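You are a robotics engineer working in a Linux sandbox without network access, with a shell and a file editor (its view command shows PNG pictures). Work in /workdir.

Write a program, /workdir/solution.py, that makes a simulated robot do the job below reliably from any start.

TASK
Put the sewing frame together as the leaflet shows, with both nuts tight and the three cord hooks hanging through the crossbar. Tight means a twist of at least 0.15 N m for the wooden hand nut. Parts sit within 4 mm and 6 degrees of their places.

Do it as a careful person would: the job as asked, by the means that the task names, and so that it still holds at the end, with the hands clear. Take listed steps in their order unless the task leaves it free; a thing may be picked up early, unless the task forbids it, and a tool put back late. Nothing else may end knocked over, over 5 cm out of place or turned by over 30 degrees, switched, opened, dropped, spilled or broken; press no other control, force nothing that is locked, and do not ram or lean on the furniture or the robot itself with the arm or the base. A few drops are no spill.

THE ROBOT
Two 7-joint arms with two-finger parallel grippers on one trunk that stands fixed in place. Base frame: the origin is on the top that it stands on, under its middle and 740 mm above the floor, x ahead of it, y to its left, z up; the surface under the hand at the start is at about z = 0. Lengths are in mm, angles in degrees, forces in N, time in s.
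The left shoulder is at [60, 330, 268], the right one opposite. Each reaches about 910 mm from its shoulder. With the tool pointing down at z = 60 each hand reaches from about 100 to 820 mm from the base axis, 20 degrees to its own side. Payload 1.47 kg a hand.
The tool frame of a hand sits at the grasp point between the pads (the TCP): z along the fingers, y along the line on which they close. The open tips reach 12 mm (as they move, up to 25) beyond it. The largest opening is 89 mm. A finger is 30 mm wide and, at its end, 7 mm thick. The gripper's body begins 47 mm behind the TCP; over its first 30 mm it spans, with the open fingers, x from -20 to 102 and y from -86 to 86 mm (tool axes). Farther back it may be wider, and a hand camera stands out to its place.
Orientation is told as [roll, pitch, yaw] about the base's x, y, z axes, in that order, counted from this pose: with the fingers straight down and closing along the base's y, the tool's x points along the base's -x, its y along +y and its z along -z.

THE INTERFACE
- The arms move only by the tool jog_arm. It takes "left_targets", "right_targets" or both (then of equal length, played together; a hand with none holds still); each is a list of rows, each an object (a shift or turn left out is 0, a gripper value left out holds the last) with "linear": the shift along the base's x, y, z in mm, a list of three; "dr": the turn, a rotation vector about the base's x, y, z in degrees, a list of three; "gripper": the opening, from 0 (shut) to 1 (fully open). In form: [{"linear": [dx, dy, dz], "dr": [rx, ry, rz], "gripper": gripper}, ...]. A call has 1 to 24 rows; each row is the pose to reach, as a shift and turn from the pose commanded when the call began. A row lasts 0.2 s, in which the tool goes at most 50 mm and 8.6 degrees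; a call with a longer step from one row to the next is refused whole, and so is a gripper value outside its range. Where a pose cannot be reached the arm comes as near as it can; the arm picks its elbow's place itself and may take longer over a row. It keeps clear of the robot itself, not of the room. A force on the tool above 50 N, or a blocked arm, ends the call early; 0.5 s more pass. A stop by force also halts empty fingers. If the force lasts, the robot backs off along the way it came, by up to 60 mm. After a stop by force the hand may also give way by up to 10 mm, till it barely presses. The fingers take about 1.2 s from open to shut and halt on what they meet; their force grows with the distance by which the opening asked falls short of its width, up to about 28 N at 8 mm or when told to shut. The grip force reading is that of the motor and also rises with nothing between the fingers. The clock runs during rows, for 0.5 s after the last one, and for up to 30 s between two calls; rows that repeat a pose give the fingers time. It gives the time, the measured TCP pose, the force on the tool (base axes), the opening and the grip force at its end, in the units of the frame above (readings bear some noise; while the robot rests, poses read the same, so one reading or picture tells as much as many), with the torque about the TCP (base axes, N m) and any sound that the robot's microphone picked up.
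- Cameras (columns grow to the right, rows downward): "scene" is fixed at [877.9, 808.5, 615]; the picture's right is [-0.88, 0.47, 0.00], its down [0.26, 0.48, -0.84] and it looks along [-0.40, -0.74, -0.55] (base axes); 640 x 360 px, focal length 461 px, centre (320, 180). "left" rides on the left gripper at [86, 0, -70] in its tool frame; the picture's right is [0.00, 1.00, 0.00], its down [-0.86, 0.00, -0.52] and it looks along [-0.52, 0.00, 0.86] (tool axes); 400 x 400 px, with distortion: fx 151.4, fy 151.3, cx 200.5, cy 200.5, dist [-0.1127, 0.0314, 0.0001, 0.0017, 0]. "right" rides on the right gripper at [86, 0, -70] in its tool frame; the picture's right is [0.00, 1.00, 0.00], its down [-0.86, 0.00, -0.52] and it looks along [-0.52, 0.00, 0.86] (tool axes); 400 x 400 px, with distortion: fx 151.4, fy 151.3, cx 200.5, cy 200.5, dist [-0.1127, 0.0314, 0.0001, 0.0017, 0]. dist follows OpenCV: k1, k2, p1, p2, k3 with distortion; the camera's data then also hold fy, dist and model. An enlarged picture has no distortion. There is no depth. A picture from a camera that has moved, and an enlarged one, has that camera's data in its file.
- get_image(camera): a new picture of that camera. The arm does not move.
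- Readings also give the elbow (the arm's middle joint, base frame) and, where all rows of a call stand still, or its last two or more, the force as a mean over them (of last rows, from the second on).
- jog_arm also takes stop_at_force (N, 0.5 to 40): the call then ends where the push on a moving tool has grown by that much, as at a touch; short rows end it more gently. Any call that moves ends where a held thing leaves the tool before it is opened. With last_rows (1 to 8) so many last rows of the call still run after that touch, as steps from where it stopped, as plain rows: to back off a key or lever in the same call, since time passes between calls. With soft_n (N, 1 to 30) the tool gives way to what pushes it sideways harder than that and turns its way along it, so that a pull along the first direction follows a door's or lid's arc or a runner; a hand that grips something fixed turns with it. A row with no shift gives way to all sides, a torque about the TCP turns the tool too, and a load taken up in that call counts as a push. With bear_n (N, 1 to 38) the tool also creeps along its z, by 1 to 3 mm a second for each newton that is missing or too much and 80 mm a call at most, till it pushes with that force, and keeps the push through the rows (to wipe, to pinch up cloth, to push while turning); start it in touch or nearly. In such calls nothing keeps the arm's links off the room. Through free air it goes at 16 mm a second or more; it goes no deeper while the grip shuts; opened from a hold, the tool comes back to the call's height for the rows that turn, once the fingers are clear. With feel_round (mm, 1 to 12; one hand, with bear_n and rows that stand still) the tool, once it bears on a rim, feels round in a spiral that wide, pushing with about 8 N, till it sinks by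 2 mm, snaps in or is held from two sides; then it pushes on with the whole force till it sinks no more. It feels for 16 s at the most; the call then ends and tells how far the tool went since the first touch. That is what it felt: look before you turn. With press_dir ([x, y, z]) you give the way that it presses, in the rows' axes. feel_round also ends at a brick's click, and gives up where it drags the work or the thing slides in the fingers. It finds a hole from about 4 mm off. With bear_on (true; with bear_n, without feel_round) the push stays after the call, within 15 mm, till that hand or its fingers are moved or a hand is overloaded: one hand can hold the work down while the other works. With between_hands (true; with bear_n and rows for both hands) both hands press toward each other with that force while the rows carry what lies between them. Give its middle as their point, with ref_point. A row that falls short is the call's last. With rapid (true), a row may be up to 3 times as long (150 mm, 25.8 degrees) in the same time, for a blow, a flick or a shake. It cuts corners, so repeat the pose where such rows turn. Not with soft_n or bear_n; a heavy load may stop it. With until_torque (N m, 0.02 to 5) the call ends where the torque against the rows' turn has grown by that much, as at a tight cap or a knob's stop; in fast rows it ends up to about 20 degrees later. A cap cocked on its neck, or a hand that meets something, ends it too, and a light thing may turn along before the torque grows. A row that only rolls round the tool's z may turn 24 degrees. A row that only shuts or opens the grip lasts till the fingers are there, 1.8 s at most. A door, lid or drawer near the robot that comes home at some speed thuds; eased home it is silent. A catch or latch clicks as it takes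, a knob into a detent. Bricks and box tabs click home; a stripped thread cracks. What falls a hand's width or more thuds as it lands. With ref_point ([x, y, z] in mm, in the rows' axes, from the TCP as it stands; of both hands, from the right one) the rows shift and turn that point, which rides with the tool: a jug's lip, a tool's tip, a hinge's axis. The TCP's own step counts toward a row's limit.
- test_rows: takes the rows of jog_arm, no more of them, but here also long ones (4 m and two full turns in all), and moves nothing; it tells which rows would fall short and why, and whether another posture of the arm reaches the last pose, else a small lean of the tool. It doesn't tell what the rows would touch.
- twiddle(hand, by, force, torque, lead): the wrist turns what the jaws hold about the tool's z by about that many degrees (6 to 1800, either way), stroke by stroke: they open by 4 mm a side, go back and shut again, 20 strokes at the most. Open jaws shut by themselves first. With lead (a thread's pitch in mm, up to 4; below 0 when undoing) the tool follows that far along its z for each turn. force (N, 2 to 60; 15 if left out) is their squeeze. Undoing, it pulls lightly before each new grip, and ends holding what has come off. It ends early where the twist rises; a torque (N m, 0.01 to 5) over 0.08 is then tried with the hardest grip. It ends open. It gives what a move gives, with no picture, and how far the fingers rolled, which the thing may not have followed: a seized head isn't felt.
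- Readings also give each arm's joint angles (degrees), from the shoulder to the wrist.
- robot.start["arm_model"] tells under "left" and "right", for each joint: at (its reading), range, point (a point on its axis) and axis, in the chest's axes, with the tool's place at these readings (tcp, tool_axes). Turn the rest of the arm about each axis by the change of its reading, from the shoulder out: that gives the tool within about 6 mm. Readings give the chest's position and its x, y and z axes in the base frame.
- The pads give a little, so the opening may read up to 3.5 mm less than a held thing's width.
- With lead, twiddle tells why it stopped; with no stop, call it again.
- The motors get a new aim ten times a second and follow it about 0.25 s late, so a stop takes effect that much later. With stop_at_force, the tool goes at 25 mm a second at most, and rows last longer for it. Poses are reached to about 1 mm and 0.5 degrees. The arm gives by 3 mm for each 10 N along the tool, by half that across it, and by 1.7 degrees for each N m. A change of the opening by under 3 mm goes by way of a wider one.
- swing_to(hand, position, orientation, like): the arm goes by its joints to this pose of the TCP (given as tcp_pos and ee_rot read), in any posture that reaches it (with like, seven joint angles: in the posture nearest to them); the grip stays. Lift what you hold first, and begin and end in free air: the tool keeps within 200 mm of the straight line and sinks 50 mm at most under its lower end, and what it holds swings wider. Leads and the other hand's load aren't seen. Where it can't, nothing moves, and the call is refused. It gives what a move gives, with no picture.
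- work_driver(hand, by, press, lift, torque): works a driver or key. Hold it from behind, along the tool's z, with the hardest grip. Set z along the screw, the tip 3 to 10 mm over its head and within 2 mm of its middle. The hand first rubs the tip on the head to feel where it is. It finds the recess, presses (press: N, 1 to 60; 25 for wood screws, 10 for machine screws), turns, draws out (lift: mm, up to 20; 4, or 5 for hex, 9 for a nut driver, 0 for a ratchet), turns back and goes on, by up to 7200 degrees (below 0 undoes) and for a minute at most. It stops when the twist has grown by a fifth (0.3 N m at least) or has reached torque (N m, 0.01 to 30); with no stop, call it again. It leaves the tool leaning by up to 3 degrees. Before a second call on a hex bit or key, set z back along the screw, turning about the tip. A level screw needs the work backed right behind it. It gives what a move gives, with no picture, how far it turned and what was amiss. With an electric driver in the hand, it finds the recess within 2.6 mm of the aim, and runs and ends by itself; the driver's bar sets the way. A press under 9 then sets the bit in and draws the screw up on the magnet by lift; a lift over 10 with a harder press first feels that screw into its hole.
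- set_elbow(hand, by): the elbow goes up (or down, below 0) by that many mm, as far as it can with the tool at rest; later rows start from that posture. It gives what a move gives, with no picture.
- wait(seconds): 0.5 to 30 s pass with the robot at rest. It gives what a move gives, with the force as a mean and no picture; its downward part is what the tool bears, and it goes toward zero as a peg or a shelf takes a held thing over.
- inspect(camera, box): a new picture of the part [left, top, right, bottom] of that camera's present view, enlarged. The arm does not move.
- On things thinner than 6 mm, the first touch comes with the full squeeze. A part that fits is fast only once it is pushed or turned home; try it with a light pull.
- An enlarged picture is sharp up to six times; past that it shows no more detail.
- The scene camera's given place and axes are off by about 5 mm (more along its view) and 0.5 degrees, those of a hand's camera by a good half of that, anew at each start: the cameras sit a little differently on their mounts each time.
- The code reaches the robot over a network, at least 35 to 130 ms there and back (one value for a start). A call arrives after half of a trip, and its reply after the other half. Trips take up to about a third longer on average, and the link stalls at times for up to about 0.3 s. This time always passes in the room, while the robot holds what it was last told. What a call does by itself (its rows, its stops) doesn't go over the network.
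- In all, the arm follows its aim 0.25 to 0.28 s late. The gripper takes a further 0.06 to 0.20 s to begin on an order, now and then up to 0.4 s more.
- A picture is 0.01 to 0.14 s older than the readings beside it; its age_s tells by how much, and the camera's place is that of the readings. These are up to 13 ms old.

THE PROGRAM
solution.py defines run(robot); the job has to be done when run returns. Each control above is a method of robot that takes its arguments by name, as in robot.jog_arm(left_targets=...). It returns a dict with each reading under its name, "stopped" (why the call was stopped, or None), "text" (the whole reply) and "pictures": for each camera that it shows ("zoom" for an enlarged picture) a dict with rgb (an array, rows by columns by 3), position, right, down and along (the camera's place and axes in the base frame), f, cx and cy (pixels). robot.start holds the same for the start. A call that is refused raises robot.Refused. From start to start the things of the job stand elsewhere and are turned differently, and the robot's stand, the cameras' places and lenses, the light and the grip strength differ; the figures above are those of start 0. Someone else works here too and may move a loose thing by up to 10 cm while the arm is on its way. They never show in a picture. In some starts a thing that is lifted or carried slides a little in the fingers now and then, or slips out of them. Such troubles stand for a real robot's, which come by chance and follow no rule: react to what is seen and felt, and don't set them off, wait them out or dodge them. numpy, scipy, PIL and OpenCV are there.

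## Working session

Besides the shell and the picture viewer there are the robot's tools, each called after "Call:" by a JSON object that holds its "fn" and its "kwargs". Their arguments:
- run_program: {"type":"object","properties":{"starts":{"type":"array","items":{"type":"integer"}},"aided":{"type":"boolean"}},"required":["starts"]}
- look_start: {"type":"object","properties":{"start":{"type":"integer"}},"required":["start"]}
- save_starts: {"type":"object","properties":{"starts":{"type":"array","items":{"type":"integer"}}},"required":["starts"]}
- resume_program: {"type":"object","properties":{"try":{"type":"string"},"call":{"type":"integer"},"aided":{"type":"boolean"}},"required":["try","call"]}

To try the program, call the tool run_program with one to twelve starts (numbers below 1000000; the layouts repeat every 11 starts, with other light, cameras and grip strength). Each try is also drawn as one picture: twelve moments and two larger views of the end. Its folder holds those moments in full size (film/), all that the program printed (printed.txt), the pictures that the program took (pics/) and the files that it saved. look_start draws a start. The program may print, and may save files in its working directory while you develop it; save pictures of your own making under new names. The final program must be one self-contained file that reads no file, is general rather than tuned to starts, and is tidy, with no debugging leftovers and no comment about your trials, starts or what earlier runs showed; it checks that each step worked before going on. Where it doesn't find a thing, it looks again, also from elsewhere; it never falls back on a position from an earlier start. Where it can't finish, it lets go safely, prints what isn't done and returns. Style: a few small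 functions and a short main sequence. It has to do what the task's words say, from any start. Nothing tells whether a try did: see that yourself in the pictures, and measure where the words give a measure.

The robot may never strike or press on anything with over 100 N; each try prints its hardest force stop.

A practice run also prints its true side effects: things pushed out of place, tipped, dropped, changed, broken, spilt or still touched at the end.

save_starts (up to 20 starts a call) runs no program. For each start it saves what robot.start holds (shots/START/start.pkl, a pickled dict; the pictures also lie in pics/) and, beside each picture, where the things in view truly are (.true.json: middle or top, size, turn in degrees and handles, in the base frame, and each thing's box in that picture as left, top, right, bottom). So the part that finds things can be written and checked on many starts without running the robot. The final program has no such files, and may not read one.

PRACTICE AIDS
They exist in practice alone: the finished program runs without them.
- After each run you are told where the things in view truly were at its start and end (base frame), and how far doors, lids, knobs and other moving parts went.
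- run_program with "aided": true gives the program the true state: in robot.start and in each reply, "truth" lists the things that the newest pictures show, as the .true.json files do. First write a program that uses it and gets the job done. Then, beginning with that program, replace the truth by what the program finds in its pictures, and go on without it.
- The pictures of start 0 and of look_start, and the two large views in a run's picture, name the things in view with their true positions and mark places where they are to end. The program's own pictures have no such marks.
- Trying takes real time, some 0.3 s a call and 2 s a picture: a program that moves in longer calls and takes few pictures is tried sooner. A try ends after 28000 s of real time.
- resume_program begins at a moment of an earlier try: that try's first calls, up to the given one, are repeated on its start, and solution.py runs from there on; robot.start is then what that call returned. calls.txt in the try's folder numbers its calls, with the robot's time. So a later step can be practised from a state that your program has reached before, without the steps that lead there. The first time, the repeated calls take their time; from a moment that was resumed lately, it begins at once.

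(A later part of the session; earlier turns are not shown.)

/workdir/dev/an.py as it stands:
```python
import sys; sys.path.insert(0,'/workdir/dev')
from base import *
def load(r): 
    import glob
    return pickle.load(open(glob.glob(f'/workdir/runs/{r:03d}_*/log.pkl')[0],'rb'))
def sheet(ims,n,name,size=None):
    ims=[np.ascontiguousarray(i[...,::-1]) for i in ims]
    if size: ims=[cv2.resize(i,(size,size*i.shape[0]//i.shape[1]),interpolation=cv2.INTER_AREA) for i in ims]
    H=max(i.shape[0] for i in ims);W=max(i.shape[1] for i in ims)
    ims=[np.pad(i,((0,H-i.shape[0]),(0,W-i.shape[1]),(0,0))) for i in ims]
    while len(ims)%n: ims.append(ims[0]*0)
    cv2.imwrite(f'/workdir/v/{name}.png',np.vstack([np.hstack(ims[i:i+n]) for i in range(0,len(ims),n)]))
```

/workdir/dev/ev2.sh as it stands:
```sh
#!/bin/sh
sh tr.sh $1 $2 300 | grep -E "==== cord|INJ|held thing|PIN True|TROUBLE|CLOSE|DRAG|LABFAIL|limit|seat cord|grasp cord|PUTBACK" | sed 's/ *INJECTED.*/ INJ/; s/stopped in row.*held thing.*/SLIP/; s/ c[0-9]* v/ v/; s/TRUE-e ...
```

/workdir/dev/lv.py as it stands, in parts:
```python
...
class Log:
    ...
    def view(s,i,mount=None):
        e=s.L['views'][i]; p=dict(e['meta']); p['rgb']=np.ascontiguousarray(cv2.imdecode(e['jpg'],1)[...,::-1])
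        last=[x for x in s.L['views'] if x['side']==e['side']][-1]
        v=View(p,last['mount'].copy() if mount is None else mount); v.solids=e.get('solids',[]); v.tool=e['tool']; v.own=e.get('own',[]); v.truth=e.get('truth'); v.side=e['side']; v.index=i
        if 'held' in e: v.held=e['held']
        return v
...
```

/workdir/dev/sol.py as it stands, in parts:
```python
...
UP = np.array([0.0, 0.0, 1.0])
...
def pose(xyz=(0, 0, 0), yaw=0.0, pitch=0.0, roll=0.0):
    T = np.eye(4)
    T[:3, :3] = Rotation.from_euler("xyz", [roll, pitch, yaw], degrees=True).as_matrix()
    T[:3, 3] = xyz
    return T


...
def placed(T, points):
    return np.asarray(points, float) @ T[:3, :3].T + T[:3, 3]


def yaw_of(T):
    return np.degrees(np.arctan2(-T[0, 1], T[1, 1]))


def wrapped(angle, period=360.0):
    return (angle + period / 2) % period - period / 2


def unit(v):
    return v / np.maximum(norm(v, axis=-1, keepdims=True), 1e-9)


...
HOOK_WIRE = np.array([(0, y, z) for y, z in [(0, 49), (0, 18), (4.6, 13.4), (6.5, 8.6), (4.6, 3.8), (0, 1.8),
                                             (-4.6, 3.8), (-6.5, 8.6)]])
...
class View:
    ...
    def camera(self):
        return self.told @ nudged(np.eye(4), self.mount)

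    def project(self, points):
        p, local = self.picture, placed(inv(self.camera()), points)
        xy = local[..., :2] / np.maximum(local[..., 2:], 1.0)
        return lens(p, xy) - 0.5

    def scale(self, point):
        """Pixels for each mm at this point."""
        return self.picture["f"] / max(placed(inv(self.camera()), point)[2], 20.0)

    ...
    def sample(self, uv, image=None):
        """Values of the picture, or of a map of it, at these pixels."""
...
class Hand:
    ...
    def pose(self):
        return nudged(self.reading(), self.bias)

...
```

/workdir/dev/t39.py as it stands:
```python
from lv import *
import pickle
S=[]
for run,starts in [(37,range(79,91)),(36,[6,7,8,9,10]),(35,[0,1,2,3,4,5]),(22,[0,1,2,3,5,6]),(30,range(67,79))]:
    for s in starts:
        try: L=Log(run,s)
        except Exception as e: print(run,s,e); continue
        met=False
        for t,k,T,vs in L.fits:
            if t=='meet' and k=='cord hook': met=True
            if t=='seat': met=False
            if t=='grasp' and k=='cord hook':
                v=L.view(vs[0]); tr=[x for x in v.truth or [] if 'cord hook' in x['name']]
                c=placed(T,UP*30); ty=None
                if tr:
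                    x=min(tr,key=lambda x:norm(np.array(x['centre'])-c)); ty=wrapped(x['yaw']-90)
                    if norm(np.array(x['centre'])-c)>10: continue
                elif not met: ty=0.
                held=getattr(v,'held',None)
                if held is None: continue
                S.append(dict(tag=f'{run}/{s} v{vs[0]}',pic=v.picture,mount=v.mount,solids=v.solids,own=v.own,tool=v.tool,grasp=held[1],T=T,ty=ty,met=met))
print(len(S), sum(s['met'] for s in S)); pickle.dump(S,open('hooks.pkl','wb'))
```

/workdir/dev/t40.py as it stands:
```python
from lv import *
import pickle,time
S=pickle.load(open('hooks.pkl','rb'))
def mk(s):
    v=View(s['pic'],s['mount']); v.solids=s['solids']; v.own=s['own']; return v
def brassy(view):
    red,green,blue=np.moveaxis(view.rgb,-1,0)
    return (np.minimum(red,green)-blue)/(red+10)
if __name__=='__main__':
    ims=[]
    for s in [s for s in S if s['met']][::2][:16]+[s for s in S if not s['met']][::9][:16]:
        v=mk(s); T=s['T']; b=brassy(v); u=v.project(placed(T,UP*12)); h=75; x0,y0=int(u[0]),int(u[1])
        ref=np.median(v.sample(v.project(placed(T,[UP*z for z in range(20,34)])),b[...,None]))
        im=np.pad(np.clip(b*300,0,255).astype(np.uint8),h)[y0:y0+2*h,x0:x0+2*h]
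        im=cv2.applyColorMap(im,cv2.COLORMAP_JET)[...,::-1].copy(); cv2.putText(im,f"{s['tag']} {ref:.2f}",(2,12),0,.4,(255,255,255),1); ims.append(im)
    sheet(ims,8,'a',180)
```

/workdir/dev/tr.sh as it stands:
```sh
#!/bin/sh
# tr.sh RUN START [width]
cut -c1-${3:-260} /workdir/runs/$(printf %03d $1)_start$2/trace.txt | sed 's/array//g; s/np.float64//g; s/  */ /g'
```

Call:
{"fn": "run_program", "kwargs": {"starts": [11,12,15,16], "aided": true}}

```text
start 11: the program ran to its end; ended at 889 s after 388 calls; force stops 0; side effects: none; picture: runs/039_start11/film.png
truly, at the start (base frame, mm): upright middle [388.0, -158.0, 121.0], turned 90.0 degrees; upright middle [388.0, -78.0, 121.0], turned 90.0 degrees; collar middle [513.0, -158.0, 18.0], turned 90.0 degrees; collar middle [513.0, -78.0, 18.0], turned 90.0 degrees; crossbar middle [538.0, 127.0, 27.0], turned 90.0 degrees; cord hook middle [353.0, 327.0, 57.0], turned 90.0 degrees; cord hook middle [353.0, 372.0, 57.0], turned 90.0 degrees; cord hook middle [353.0, 417.0, 57.0], turned 90.0 degrees; fence strip middle [538.0, 372.0, 23.0], turned 90.0 degrees; wooden hand nut middle [453.0, 332.0, 20.0], turned 90.0 degrees; wooden hand nut middle [453.0, 412.0, 20.0], turned 90.0 degrees; frame bed middle [398.0, 127.0, 30.0], turned 90.0 degrees; green work board middle [448.0, 127.0, 38.0], turned 90.0 degrees; leaflet middle [180.0, 4.0, 133.0], turned 90.0 degrees
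truly, at the end (base frame, mm): upright middle [433.0, 15.0, 125.0], turned 90.0 degrees; upright middle [433.0, 239.0, 125.0], turned 90.0 degrees; collar middle [433.0, 16.0, 189.0], turned 90.0 degrees; collar middle [434.0, 239.0, 189.0], turned 90.0 degrees; crossbar middle [434.0, 127.0, 201.0], turned 90.0 degrees; cord hook middle [435.0, 78.0, 189.0], turned 89.0 degrees; cord hook middle [566.0, 278.0, 43.0], turned -17.0 degrees; cord hook middle [434.0, 177.0, 189.0], turned 88.0 degrees; fence strip middle [433.0, 127.0, 50.0], turned 90.0 degrees; wooden hand nut middle [453.0, 332.0, 20.0], turned 90.0 degrees; wooden hand nut middle [453.0, 412.0, 20.0], turned 90.0 degrees
LABFAIL 0
end 889.0

start 12: the program ran to its end; ended at 1095 s after 449 calls; force stops 0; side effects: none; picture: runs/039_start12/film.png
truly, at the start (base frame, mm): upright middle [388.0, -358.0, 121.0], turned 90.0 degrees; upright middle [388.0, -278.0, 121.0], turned 90.0 degrees; collar middle [513.0, -358.0, 18.0], turned 90.0 degrees; collar middle [513.0, -278.0, 18.0], turned 90.0 degrees; crossbar middle [538.0, -73.0, 27.0], turned 90.0 degrees; cord hook middle [353.0, 127.0, 57.0], turned 90.0 degrees; cord hook middle [353.0, 172.0, 57.0], turned 90.0 degrees; cord hook middle [353.0, 217.0, 57.0], turned 90.0 degrees; fence strip middle [538.0, 172.0, 23.0], turned 90.0 degrees; wooden hand nut middle [453.0, 132.0, 20.0], turned 90.0 degrees; wooden hand nut middle [453.0, 212.0, 20.0], turned 90.0 degrees; leaflet middle [171.0, 26.0, 133.0], turned 90.0 degrees; frame bed middle [398.0, -73.0, 30.0], turned 90.0 degrees; green work board middle [448.0, -73.0, 38.0], turned 90.0 degrees
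truly, at the end (base frame, mm): upright middle [433.0, -185.0, 125.0], turned 90.0 degrees; upright middle [433.0, 39.0, 125.0], turned 90.0 degrees; collar middle [434.0, -185.0, 189.0], turned 90.0 degrees; collar middle [433.0, 40.0, 189.0], turned 90.0 degrees; crossbar middle [434.0, -73.0, 201.0], turned 90.0 degrees; cord hook middle [434.0, -123.0, 189.0], turned 94.0 degrees; cord hook middle [524.0, -85.0, 19.0], turned -159.0 degrees; cord hook middle [475.0, 193.0, 28.0], turned 13.0 degrees; fence strip middle [433.0, -73.0, 50.0], turned 90.0 degrees; wooden hand nut middle [453.0, 132.0, 20.0], turned 90.0 degrees; wooden hand nut middle [456.0, 209.0, 20.0], turned 93.0 degrees; blue paste cloth middle [267.0, 570.0, 27.0]; rag tray middle [163.0, 582.0, 7.0], turned 90.0 degrees; frame bed middle [398.0, -73.0, 30.0], turned 90.0 degrees
Trying again: the fence strip slipped out of the fingers.
Trying again: the crossbar slipped out of the fingers.
LABFAIL 0
LABFAIL 50.0
end 1095.0

start 15: the program ran to its end; ended at 946 s after 391 calls; force stops 0; side effects: none; picture: runs/039_start15/film.png
truly, at the start (base frame, mm): upright middle [388.0, -258.0, 121.0], turned 90.0 degrees; upright middle [388.0, -178.0, 121.0], turned 90.0 degrees; collar middle [513.0, -258.0, 18.0], turned 90.0 degrees; collar middle [513.0, -178.0, 18.0], turned 90.0 degrees; crossbar middle [538.0, 27.0, 27.0], turned 90.0 degrees; cord hook middle [353.0, 227.0, 57.0], turned 90.0 degrees; cord hook middle [353.0, 272.0, 57.0], turned 90.0 degrees; cord hook middle [353.0, 317.0, 57.0], turned 90.0 degrees; fence strip middle [538.0, 272.0, 23.0], turned 90.0 degrees; wooden hand nut middle [453.0, 232.0, 20.0], turned 90.0 degrees; wooden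 hand nut middle [453.0, 312.0, 20.0], turned 90.0 degrees; frame bed middle [398.0, 27.0, 30.0], turned 90.0 degrees; leaflet middle [173.0, 7.0, 133.0], turned 91.0 degrees; green work board middle [448.0, 27.0, 38.0], turned 90.0 degrees
truly, at the end (base frame, mm): upright middle [433.0, -85.0, 125.0], turned 90.0 degrees; upright middle [433.0, 139.0, 125.0], turned 90.0 degrees; collar middle [434.0, -84.0, 189.0], turned 90.0 degrees; collar middle [434.0, 140.0, 189.0], turned 90.0 degrees; crossbar middle [434.0, 27.0, 201.0], turned 90.0 degrees; cord hook middle [434.0, -23.0, 189.0], turned 88.0 degrees; cord hook middle [580.0, 302.0, 43.0], turned 117.0 degrees; cord hook middle [435.0, 78.0, 189.0], turned 91.0 degrees; fence strip middle [433.0, 27.0, 50.0], turned 90.0 degrees; wooden hand nut middle [457.0, 230.0, 20.0], turned 80.0 degrees; wooden hand nut middle [453.0, 319.0, 20.0], turned 98.0 degrees
LABFAIL 0
end 945.8

start 16: the program ran to its end; ended at 1123 s after 488 calls; force stops 0; side effects: none; picture: runs/039_start16/film.png
truly, at the start (base frame, mm): upright middle [388.0, -358.0, 121.0], turned 90.0 degrees; upright middle [388.0, -278.0, 121.0], turned 90.0 degrees; collar middle [513.0, -358.0, 18.0], turned 90.0 degrees; collar middle [513.0, -278.0, 18.0], turned 90.0 degrees; crossbar middle [538.0, -73.0, 27.0], turned 90.0 degrees; cord hook middle [353.0, 127.0, 57.0], turned 90.0 degrees; cord hook middle [353.0, 172.0, 57.0], turned 90.0 degrees; cord hook middle [353.0, 217.0, 57.0], turned 90.0 degrees; fence strip middle [538.0, 172.0, 23.0], turned 90.0 degrees; wooden hand nut middle [453.0, 132.0, 20.0], turned 90.0 degrees; wooden hand nut middle [453.0, 212.0, 20.0], turned 90.0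 degrees; frame bed middle [398.0, -73.0, 30.0], turned 90.0 degrees; green work board middle [448.0, -73.0, 38.0], turned 90.0 degrees; leaflet middle [185.0, 45.0, 133.0], turned 90.0 degrees
truly, at the end (base frame, mm): upright middle [433.0, -185.0, 125.0], turned 90.0 degrees; upright middle [433.0, 39.0, 125.0], turned 90.0 degrees; collar middle [434.0, -185.0, 189.0], turned 90.0 degrees; collar middle [433.0, 39.0, 189.0], turned 90.0 degrees; crossbar middle [433.0, -72.0, 201.0], turned 90.0 degrees; cord hook middle [433.0, -122.0, 189.0], turned 95.0 degrees; cord hook middle [434.0, -71.0, 189.0], turned 91.0 degrees; cord hook middle [515.0, 11.0, 19.0], turned -30.0 degrees; fence strip middle [433.0, -73.0, 50.0], turned 90.0 degrees; wooden hand nut middle [453.0, 132.0, 20.0], turned 90.0 degrees; wooden hand nut middle [453.0, 212.0, 20.0], turned 90.0 degrees; blue paste cloth middle [267.0, 570.0, 27.0]; rag tray middle [163.0, 582.0, 7.0], turned 90.0 degrees; frame bed middle [398.0, -73.0, 30.0], turned 90.0 degrees
LABFAIL 50.0
end 1123.4
```

```bash
cd /workdir/dev; for s in 11 12 15 16; do echo "--- $s"; sh ev2.sh 39 $s 45; done; grep -c MISS ../runs/039_start*/trace.txt; grep -h "MISS . crossbar" ../runs/039_start*/trace.txt | wc -l
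```

```text
--- 11
 365.3 v65 ==== hook -50.0
 387.2 v67 . jog l [] [530.0, 282.5, 201.9]  INJ
 425.6 v71 PIN hook  L [562.3 348.6 12. ] rpy[ 0. 0. -51.1] T-e [ 0.6 -0.7 0.2] yaw 39.0 tilt 81
 447.1 v73 CLOSE True left hook w 6.0 
 468.8 v75 CLOSE True right hook w 19.5 
 485.2 v77 grasp hook 0.76  w 19.5 yaw -0.1 T-e [1.1 0.2 0.5] yaw -1.0 tilt 2
 504.0 v79 seat hook -0.0 T-e [ 1. -0.7 -1. ] yaw -1.0 tilt 0
 504.0 v79 ==== hook 0
 531.6 v81 . jog l [] [527.8, 299.4, 221.5]  INJ
 734.6 v108 TROUBLE nowhere (lab cap)
 734.6 v108 LABFAIL
 745.3 v108 ==== hook 50.0
 767.2 v110 . jog l [] [535.4, 416.3, 160.0]  INJ
 803.3 v114 PIN hook  L [560.7 429.3 12. ] rpy[ 0. 0. -64.1] T-e [ 0.2 -1.4 0.2] yaw 26.0 tilt 81
 826.3 v116 CLOSE True left hook w 4.2 
 845.0 v118 CLOSE True right hook w 19.8 
 861.4 v120 grasp hook 0.77  w 19.8 yaw -7.7 T-e [ 0.5 -0.1 0.9] yaw -10.0 tilt 1
 881.3 v122 seat hook -0.0 T-e [ 0.8 -0.8 -1. ] yaw -2.0 tilt 0
--- 12
 124.2 v30 . jog l [] [501.7, 112.7, 122.8]  SLIP
 147.8 v34 PIN fence strip  [541. 172.7 12. ] rpy[ 0. 0. -0.2] T-e [-0. -0.7 0. ] yaw 0.0 tilt 0
 398.4 v68 . jog r [] [493.3, -72.9, 279.1]  SLIP
 430.4 v72 PIN crossbar  [538.5 -74.3 20. ] rpy[0. 0. 0.2] T-e [ 0.5 -0.7 0. ] yaw 0.0 tilt 0
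 488.3 v77 ==== hook -50.0
 516.1 v79 . jog l [] [422.6, 127.4, 188.8]  INJ
 550.3 v83 PIN hook  [352.8 126. 27. ] rpy[0. 0. 0.] T-e [-0.8 -1. -0.5] yaw -2.0 tilt 0
 576.1 v87 grasp hook 0.79  w 19.0 yaw -4.0 T-e [-1. -0.8 -0.5] yaw -2.0 tilt 0
 598.8 v89 seat hook -0.0 T-e [-0.8 -0.9 -1. ] yaw 4.0 tilt 0
 598.8 v89 ==== hook 0
 624.2 v91 . jog l [] [511.2, -70.8, 312.7]  INJ
 663.7 v95 PIN hook  L [525.4 -35.2 12. ] rpy[ 0. 0. -15.5] T-e [-0.4 -0.9 0.2] yaw 74.0 tilt 81
 694.6 v97 CLOSE True left hook w 4.0 
 698.3 v97 . jog l [] [513.7, -32.2, 222.6]  SLIP
 736.5 v101 PIN hook  L [486.6 -63.5 12. ] rpy[0. 0. 9.1] T-e [ 0.4 -0.7 0.2] yaw -80.0 tilt 81
 756.6 v102 DRAG hook L [486.6 -63.4 12. ] rpy[0. 0. 9.3]
 804.2 v106 PIN hook  L [507.4 -62.2 12. ] rpy[ 0. 0. 11.9] T-e [ 0.7 -0.9 1.2] yaw -261.0 tilt 85
 835.8 v108 CLOSE True right hook w 4.9 
 839.2 v108 . jog r [] [509.2, -65.0, 239.0]  SLIP
 840.8 v108 LABFAIL
 846.0 v108 ==== hook 50.0
 865.4 v110 . jog l [] [512.0, 217.4, 161.1]  INJ
1067.2 v137 TROUBLE nowhere (lab cap)
1067.2 v137 LABFAIL
--- 15
 350.9 v65 ==== hook -50.0
 374.4 v67 . jog l [] [444.1, 226.6, 190.6]  INJ
 413.7 v71 PIN hook  L [445.8 271.2 12. ] rpy[ 0. 0. -36.5] T-e [ 0.1 -0.3 0.2] yaw -126.0 tilt 81
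 428.0 v72 DRAG hook L [445.2 271. 12. ] rpy[ 0. 0. -35.8]
 472.3 v76 PIN hook  L [482.8 279.8 12. ] rpy[ 0. 0. -31.9] T-e [ 0.2 -0.9 0.2] yaw -121.0 tilt 81
 495.6 v78 CLOSE True left hook w 4.1 
 517.7 v80 CLOSE True right hook w 19.4 
 533.4 v82 grasp hook 0.76  w 19.4 yaw 10.2 T-e [ 1. -1.9 0.8] yaw 9.0 tilt 1
 550.2 v84 seat hook -0.9 T-e [ 0.1 -0.2 -0.1] yaw -2.0 tilt 0
 550.2 v84 ==== hook 0
 575.2 v86 . jog l [] [534.8, 273.1, 160.5]  INJ
 779.0 v113 TROUBLE nowhere (lab cap)
 779.0 v113 LABFAIL
 802.5 v113 ==== hook 50.0
 819.9 v115 . jog l [] [421.4, 316.9, 167.5]  INJ
 857.8 v119 PIN hook  L [507.6 283.8 12. ] rpy[ 0. 0. 33.4] T-e [0.4 0.1 0.2] yaw -237.0 tilt 81
 879.9 v121 CLOSE True left hook w 3.9 
 902.0 v123 CLOSE True right hook w 19.5 
 918.3 v125 grasp hook 0.77  w 19.5 yaw -1.9 T-e [1.1 1.1 0.5] yaw -1.0 tilt 0
 939.5 v127 seat hook -0.0 T-e [ 1.1 0.1 -1. ] yaw 1.0 tilt 0
--- 16
 334.8 v65 ==== hook -50.0
 364.8 v67 . jog l [] [526.8, 56.5, 221.9]  INJ
 414.2 v71 PIN hook  L [514.9 133.2 12. ] rpy[ 0. 0. 35.] T-e [ 0.1 -1.3 0.2] yaw -54.0 tilt 81
 436.1 v73 CLOSE True left hook w 3.9 
 456.9 v75 CLOSE True right hook w 19.5 
 471.6 v75 . jog r [] [516.0, -158.2, 301.0]  SLIP
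 504.8 v79 PIN hook  L [ 517.9 -202.8 12. ] rpy[ 0. 0. -9.4] T-e [ 0.1 -1.3 0.2] yaw 81.0 tilt 81
 523.2 v81 CLOSE True right hook w 4.0 
 539.5 v83 CLOSE True left hook w 19.4 
 556.1 v85 grasp hook 0.63  w 19.4 yaw -6.3 T-e [ 0.8 -1.8 0.2] yaw -1.0 tilt 2
 575.8 v87 seat hook -0.1 T-e [-0.6 -0.2 -0.9] yaw 5.0 tilt 0
 575.8 v87 ==== hook 0
 603.0 v89 . jog l [] [528.7, 98.8, 222.0]  INJ
 635.8 v93 PIN hook  L [493. 125.1 12. ] rpy[ 0. 0. 151.] T-e [ 0. -0. 0.2] yaw -120.0 tilt 81
 647.5 v94 DRAG hook L [492.8 125.3 12. ] rpy[ 0. 0. 150.9]
 700.2 v98 PIN hook  L [508.8 118.4 14.6] rpy[ -7.4 -0.2 147.4] T-e [ 0.7 -0.6 -0.3] yaw 65.0 tilt 88
 712.0 v99 DRAG hook L [509. 118.2 14.6] rpy[ -7.4 -0.2 147.1]
 758.3 v103 PIN hook  L [520.8 112.9 12. ] rpy[ 0. 0. 152.] T-e [ 0.3 -0.8 0.2] yaw 60.0 tilt 82
 779.6 v105 CLOSE True left hook w 4.7 
 795.7 v107 CLOSE True right hook w 19.6 
 810.9 v109 grasp hook 0.6  w 19.6 yaw -17.9 T-e [ 0.2 -0.9 -0.3] yaw -16.0 tilt 0
 829.5 v111 seat hook -0.0 T-e [ 0.4 0. -1. ] yaw 1.0 tilt 0
 829.5 v111 ==== hook 50.0
 856.3 v113 . jog l [] [510.9, -23.0, 314.5]  INJ
 900.7 v117 PIN hook  L [514.6 11.8 12. ] rpy[ 0. 0. -31.2] T-e [ 0.4 -0.9 0.2] yaw -120.0 tilt 81
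 929.8 v119 CLOSE False left hook w 22.1 
 945.4 v121 CLOSE False left hook w 13.9 
 960.7 v123 CLOSE False left hook w 22.0 
 976.1 v125 CLOSE False left hook w 14.1 
 991.5 v127 CLOSE False left hook w 22.1 
 992.6 v127 TROUBLE the hook could not be gripped
1023.1 v131 PIN hook  L [514.6 11.9 12. ] rpy[ 0. 0. -31.9] T-e [ 0.3 -1. 0.2] yaw -120.0 tilt 82
1049.4 v133 CLOSE False left hook w 22.1 
1065.5 v135 CLOSE False left hook w 13.9 
1081.7 v137 CLOSE False left hook w 22.0 
1097.7 v139 CLOSE False left hook w 14.0 
1114.0 v141 CLOSE False left hook w 21.9 
1115.2 v141 TROUBLE the hook could not be gripped
1115.2 v141 LABFAIL
../runs/039_start11/trace.txt:0
../runs/039_start12/trace.txt:0
../runs/039_start15/trace.txt:0
../runs/039_start16/trace.txt:0
0
```

```bash
cd /workdir/dev; sh tr.sh 39 11 150 | grep -A6 "v81 SEARCH" | head -8; sh tr.sh 39 15 150 | grep -A5 "v86 SEARCH" | head -7; python - <<'E'
from lv import *
ims=[]
for s,idx in [(11,[81,82,83,84]),(15,[86,87,88,89]),(16,[117,118,84,108])]:
    L=Log(39,s)
    for i in idx:
        im=L.view(i).picture['rgb'].copy(); cv2.putText(im,f'{s} v{i}',(3,14),0,.5,(255,0,0),1); ims.append(im)
sheet(ims,4,'a',380)
E
```

```text
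 534.5 c271 v81 SEARCH cord hook [527.1 300. 145.6] rpy[0.1 0.1 0. ]
 568.0 c279 v85 PIN False cord hook [570.2 282.6 0. ] rpy[0. 0. 0.] ->
 585.1 c285 v88 PIN False cord hook [611.8 362.2 27. ] rpy[0. 0. 0.] ->
 603.6 c291 v91 PIN False cord hook L [348. 466.7 0. ] rpy[ 0. 0. -90.] ->
 638.0 c299 v95 PIN False cord hook [582.4 273.7 12. ] rpy[0. 0. 0.] ->
 656.6 c305 v98 PIN False cord hook L [605.2 402.9 0. ] rpy[ 0. 0. -173.9] ->
 675.1 c311 v101 PIN False cord hook L [657.8 105.7 12. ] rpy[ 0. 0. 84.5] ->
 578.0 c273 v86 SEARCH cord hook [534.5 273.1 84.5] rpy[-0.1 -0.1 0.2]
 614.0 c281 v90 PIN False cord hook [584.8 300.1 0. ] rpy[0. 0. 0.] ->
 633.6 c287 v93 PIN False cord hook [618.1 242.6 27. ] rpy[0. 0. 0.] ->
 653.8 c293 v96 PIN False cord hook L [558.5 283.9 12. ] rpy[ 0. 0. -33.1] ->
 671.1 c299 v99 PIN False cord hook [638.1 330.8 0. ] rpy[0. 0. 0.] ->
 711.8 c307 v103 PIN False cord hook [593.4 289. 0. ] rpy[0. 0. 0.] ->
```

View /workdir/v/a.png

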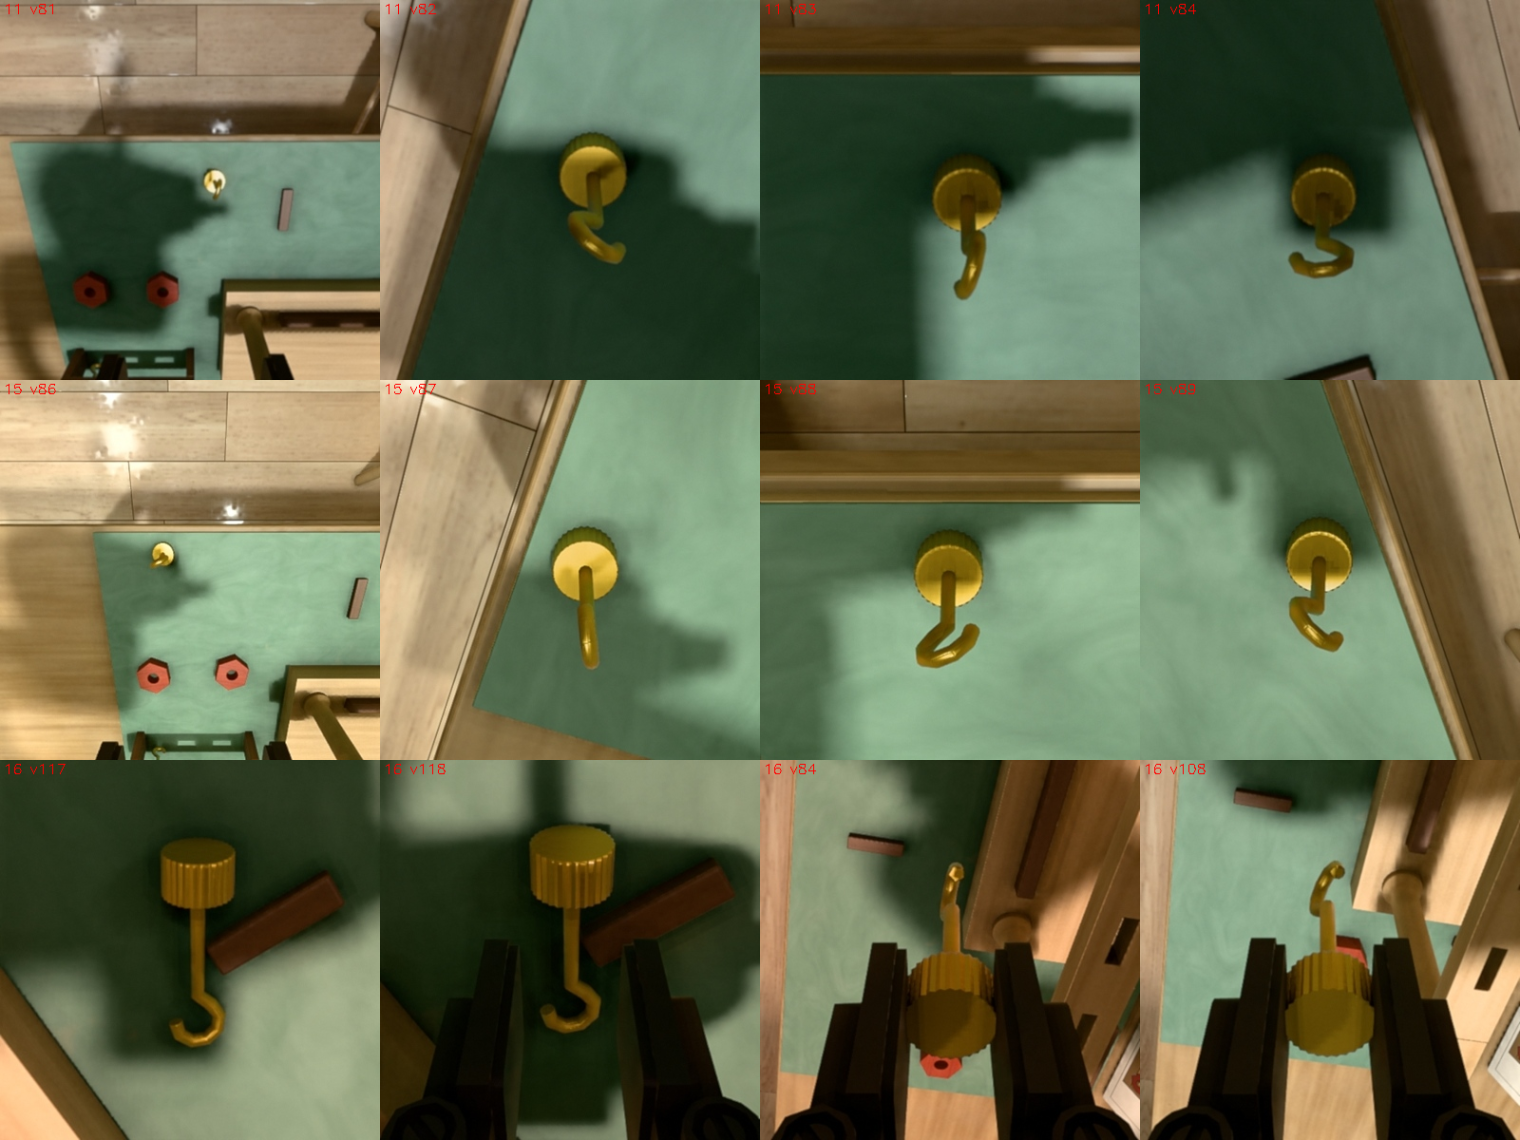

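```bash
cd /workdir/dev; python - <<'E'
from lv import *
def at(v,u,z,size=380):
    p=v.picture; k=v.rgb.shape[0]/size; C=v.camera(); d=C[:3,:3]@np.array([(u[0]*k-p['cx'])/p['f'],(u[1]*k-p['cy'])/p['f'],1]); return (C[:3,3]+d*(z-C[2,3])/d[2]).round(1)
v=Log(39,16).view(117)
for u in [(207,946-760),(222,973-760),(343,900-760),(328,874-760)]: print(at(v,u,20))
v=Log(39,11).view(81)
for u in [(282,190),(293,190),(289,230),(279,230)]: print(at(v,u,20))
E
sed -i 's/for run,starts in \[(37/for run,starts in [(39,[11,12,15,16]),(37/' t39.py; python t39.py
cat > t47.py <<'E'
from t40 import *
def wt(view,T,f=.76,gain=5,th=30,fill=0,grow=1,end=0,den=0,step=1):
    middle, cell = view.project(placed(T, UP * 15)), view.scale(T[:3, 3]) / 8
    ticks = np.arange(-208, 208) * cell
    red, green, blue = np.moveaxis(view.sample(middle + np.dstack(np.meshgrid(ticks, ticks))), -1, 0)
    yellow = (np.minimum(red, green) - blue) / (red + 10)
    brass = np.clip(gain * (yellow - f * np.percentile(yellow, 96)), -1, 1)
    if fill: brass=ndimage.grey_closing(brass,fill)
    brass[ndimage.grey_opening(brass, (20, 72)) > 0] = 0
    W=HOOK_WIRE*[1,grow,1]; W[-1]-=end*unit(W[-1]-W[-2])
    def cover(turn):
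        wire = (view.project(placed(T @ pose(yaw=turn), W)) - middle) / cell + 136
        stamp = cv2.polylines(np.zeros((272, 272), np.float32), [(16 * wire).astype(np.int32)], False, 1, th, shift=4)
        return cv2.matchTemplate(brass, stamp, cv2.TM_CCORR).max()
    t0=max(range(-120, 121, 8), key=cover); ts=t0+np.arange(-12,13,2); c=np.array([cover(t) for t in ts])
    w=np.exp((c-c.max())/60)
    return ts[c.argmax()], (w*ts).sum()/w.sum()
for k in eval(sys.argv[1]):
    E=[]
    for i,s in enumerate(S):
        if s['ty'] is None or (not s['met'] and i%3): continue
        v=mk(s); T=s['tool']@s['grasp']; E.append([wrapped(yaw_of(T)+t-s['ty']) for t in wt(v,T,**k)])
    E=np.array(E); print(k,len(E),'rms',np.sqrt((E**2).mean(0)).round(2),'worst',np.sort(abs(E),0)[-3:].T.round(1).tolist(),flush=True)
E
export OMP_NUM_THREADS=1; (python t47.py "[{},dict(fill=7),dict(fill=11),dict(grow=1.07),dict(grow=1.07,th=28),dict(grow=1.07,th=28,fill=7),dict(grow=1.07,th=28,fill=7,f=.82)]" > o1.txt &  python t47.py "[dict(f=.7),dict(f=.82),dict(gain=3),dict(gain=3,f=.7),dict(th=28),dict(end=1.5),dict(gain=3,grow=1.07,end=1.5)]" > o2.txt; wait); cat o1.txt o2.txt
```

```text
[519.1  13.4  20. ]
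[518.7   4.3  20. ]
[558.2   4.8  20. ]
[557.9  13.3  20. ]
[557.5 214.3  20. ]
[557.4 203.8  20. ]
[519. 202.  20.]
[519.  212.1  20. ]
30 67 [Errno 2] No such file or directory: '/workdir/runs/030_start67/log.pkl'
101 39
{} 55 rms [1.82 1.95] worst [[4.2, 5.3, 5.3], [4.8, 5.1, 5.1]]
{'fill': 7} 55 rms [2.84 2.54] worst [[7.3, 7.3, 10.3], [5.8, 6.5, 8.9]]
{'fill': 11} 55 rms [3.25 3.21] worst [[9.3, 10.3, 10.7], [9.8, 10.0, 11.2]]
{'grow': 1.07} 55 rms [2.01 2.03] worst [[4.0, 4.5, 5.3], [3.9, 4.1, 4.4]]
{'grow': 1.07, 'th': 28} 55 rms [2.26 1.85] worst [[4.3, 7.3, 7.3], [4.2, 5.0, 5.6]]
{'grow': 1.07, 'th': 28, 'fill': 7} 55 rms [2.95 2.54] worst [[7.3, 9.3, 10.3], [5.2, 6.5, 10.6]]
{'grow': 1.07, 'th': 28, 'fill': 7, 'f': 0.82} 55 rms [3.12 2.78] worst [[6.5, 7.3, 15.0], [5.2, 5.2, 12.6]]
{'f': 0.7} 55 rms [2.8  2.54] worst [[7.3, 9.3, 10.3], [6.3, 8.3, 9.5]]
{'f': 0.82} 55 rms [3.73 3.71] worst [[6.0, 14.7, 15.0], [6.2, 13.6, 14.2]]
{'gain': 3} 55 rms [1.94 2.01] worst [[4.2, 5.3, 7.3], [5.0, 5.2, 5.3]]
{'gain': 3, 'f': 0.7} 55 rms [2.8  2.49] worst [[7.3, 9.3, 10.3], [6.8, 8.3, 8.8]]
{'th': 28} 55 rms [2.22 2.08] worst [[5.9, 7.3, 7.3], [5.1, 5.5, 6.3]]
{'end': 1.5} 55 rms [1.95 1.91] worst [[5.3, 5.3, 5.9], [4.5, 4.8, 5.7]]
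{'gain': 3, 'grow': 1.07, 'end': 1.5} 55 rms [1.87 1.95] worst [[3.3, 4.0, 5.3], [3.6, 3.7, 4.9]]
```

```bash
cd /workdir/dev; ls -la; wc -l p1_vision.py p2_hand.py p3_job.py; cat mk.sh
```

```text
total 49924
drwxr-xr-x 11 agent agent     4096 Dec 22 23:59 .
drwxr-xr-x  9 agent agent     4096 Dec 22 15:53 ..
-rw-r--r--  1 agent agent      669 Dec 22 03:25 an.py
-rw-r--r--  1 agent agent     3596 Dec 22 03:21 base.py
-rw-r--r--  1 agent agent      502 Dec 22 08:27 drops.py
-rw-r--r--  1 agent agent      392 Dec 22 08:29 dv.py
-rw-r--r--  1 agent agent     1753 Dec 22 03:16 e1.py
-rw-r--r--  1 agent agent     1581 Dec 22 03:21 e2.py
-rw-r--r--  1 agent agent     2018 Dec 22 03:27 e3.py
-rw-r--r--  1 agent agent     5814 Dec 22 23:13 e37.py
-rw-r--r--  1 agent agent      906 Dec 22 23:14 e38.py
-rw-r--r--  1 agent agent      722 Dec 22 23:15 e39.py
-rw-r--r--  1 agent agent     3281 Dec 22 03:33 e4.py
-rw-r--r--  1 agent agent      120 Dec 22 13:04 ed.py
-rw-r--r--  1 agent agent      497 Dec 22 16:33 ev.sh
-rw-r--r--  1 agent agent      502 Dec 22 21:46 ev2.sh
-rw-r--r--  1 agent agent     2759 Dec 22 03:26 fit0.py
-rw-r--r--  1 agent agent      176 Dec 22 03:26 fixL.npy
-rw-r--r--  1 agent agent 49260169 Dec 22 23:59 hooks.pkl
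-rw-r--r--  1 agent agent     2016 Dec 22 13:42 lv.py
-rw-r--r--  1 agent agent      828 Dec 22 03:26 m1.py
-rw-r--r--  1 agent agent     2024 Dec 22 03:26 m2.py
-rw-r--r--  1 agent agent     1286 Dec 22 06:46 miss.py
-rw-r--r--  1 agent agent      181 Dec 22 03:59 mk.sh
-rw-r--r--  1 agent agent      580 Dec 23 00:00 o1.txt
-rw-r--r--  1 agent agent      545 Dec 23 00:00 o2.txt
drwxr-xr-x  2 agent agent     4096 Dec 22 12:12 old
drwxr-xr-x  2 agent agent     4096 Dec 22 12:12 old15
drwxr-xr-x  2 agent agent     4096 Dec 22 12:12 old16
drwxr-xr-x  2 agent agent     4096 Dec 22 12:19 old18
drwxr-xr-x  2 agent agent     4096 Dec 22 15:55 old22
drwxr-xr-x  2 agent agent     4096 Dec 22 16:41 old28
drwxr-xr-x  2 agent agent     4096 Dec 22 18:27 old30
drwxr-xr-x  2 agent agent     4096 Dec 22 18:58 old33
drwxr-xr-x  2 agent agent     4096 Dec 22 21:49 old37
-rw-r--r--  1 agent agent    24145 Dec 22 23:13 p1_vision.py
-rw-r--r--  1 agent agent     8113 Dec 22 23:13 p2_hand.py
-rw-r--r--  1 agent agent    39942 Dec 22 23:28 p3_job.py
-rw-r--r--  1 agent agent    27983 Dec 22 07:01 p3_job_half.bak
-rw-r--r--  1 agent agent      140 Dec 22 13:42 p8_a.py
-rw-r--r--  1 agent agent     1001 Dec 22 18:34 p8_b.py
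-rw-r--r--  1 agent agent      894 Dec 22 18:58 p8_c.py
-rw-r--r--  1 agent agent     1059 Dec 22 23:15 p8_d.py
-rw-r--r--  1 agent agent     1008 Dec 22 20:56 p8_h.py
-rw-r--r--  1 agent agent      550 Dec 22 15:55 p8_i.py
-rw-r--r--  1 agent agent     2662 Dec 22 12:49 p8_kin.py
-rw-r--r--  1 agent agent     2398 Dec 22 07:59 p8_lab.py
-rw-r--r--  1 agent agent     8392 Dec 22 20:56 p9_log.py
-rw-r--r--  1 agent agent     1452 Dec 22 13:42 rep.py
-rw-r--r--  1 agent agent      519 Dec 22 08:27 seq.py
-rw-r--r--  1 agent agent     1073 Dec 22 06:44 slides.py
-rw-r--r--  1 agent agent     1045 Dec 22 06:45 slides2.py
-rw-r--r--  1 agent agent    72200 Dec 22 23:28 sol.py
-rw-r--r--  1 agent agent     2065 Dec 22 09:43 stl.py
-rw-r--r--  1 agent agent     1551 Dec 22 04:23 t1.py
-rw-r--r--  1 agent agent      576 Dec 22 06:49 t16.py
-rw-r--r--  1 agent agent      469 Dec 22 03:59 t2.py
-rw-r--r--  1 agent agent      692 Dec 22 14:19 t21.py
-rw-r--r--  1 agent agent      750 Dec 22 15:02 t22.py
-rw-r--r--  1 agent agent      337 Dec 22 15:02 t23.py
-rw-r--r--  1 agent agent      391 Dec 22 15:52 t24.py
-rw-r--r--  1 agent agent      633 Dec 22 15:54 t25.py
-rw-r--r--  1 agent agent      651 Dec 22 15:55 t26.py
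-rw-r--r--  1 agent agent      614 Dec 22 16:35 t27.py
-rw-r--r--  1 agent agent      853 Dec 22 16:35 t28.py
-rw-r--r--  1 agent agent      770 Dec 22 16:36 t29.py
-rw-r--r--  1 agent agent     1260 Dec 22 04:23 t3.py
-rw-r--r--  1 agent agent      861 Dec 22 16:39 t30.py
-rw-r--r--  1 agent agent     1046 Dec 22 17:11 t31.py
-rw-r--r--  1 agent agent      771 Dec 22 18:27 t32.py
-rw-r--r--  1 agent agent     1522 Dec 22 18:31 t33.py
-rw-r--r--  1 agent agent      716 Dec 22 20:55 t34.py
-rw-r--r--  1 agent agent     1286 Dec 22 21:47 t35.py
-rw-r--r--  1 agent agent      773 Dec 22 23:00 t37.py
-rw-r--r--  1 agent agent     1074 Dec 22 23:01 t38.py
-rw-r--r--  1 agent agent     1135 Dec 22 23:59 t39.py
-rw-r--r--  1 agent agent      850 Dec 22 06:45 t4.py
-rw-r--r--  1 agent agent      860 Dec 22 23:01 t40.py
-rw-r--r--  1 agent agent     1824 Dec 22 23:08 t41.py
-rw-r--r--  1 agent agent     1510 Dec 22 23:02 t42.py
-rw-r--r--  1 agent agent      540 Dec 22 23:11 t43.py
-rw-r--r--  1 agent agent      604 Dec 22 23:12 t44.py
-rw-r--r--  1 agent agent      308 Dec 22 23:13 t45.py
-rw-r--r--  1 agent agent     1747 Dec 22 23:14 t46.py
-rw-r--r--  1 agent agent     1447 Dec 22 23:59 t47.py
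-rw-r--r--  1 agent agent      436 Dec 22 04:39 t5.py
-rw-r--r--  1 agent agent      249 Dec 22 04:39 t6.py
-rw-r--r--  1 agent agent     1866 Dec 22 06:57 tfit.py
-rw-r--r--  1 agent agent     1583 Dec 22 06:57 tfit2.py
-rw-r--r--  1 agent agent      159 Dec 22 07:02 thook.py
-rw-r--r--  1 agent agent      835 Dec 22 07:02 thook2.py
-rw-r--r--  1 agent agent     1074 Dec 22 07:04 thook3.py
-rw-r--r--  1 agent agent      569 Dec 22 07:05 thook4.py
-rw-r--r--  1 agent agent  1254039 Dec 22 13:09 tl.pkl
-rw-r--r--  1 agent agent     1611 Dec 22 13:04 tl.py
-rwxr-xr-x  1 agent agent      151 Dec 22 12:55 tr.sh
-rw-r--r--  1 agent agent    22065 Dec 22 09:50 truthfit.pkl
-rw-r--r--  1 agent agent     2454 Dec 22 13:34 ts.py
-rw-r--r--  1 agent agent     1006 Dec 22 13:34 ts2.py
-rw-r--r--  1 agent agent      835 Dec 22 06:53 tsurvey.py
-rw-r--r--  1 agent agent      896 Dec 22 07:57 tsw.py
-rw-r--r--  1 agent agent     3904 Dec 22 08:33 tum.py
-rw-r--r--  1 agent agent     2129 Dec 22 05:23 x1.py
  490 p1_vision.py
  169 p2_hand.py
  791 p3_job.py
 1450 total
cd /workdir/dev; cat p1_vision.py p2_hand.py p3_job.py > sol.py; cat sol.py p9_log.py > ../solution.py; python -m pyflakes sol.py 2>/dev/null || python -m py_compile ../solution.py
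```

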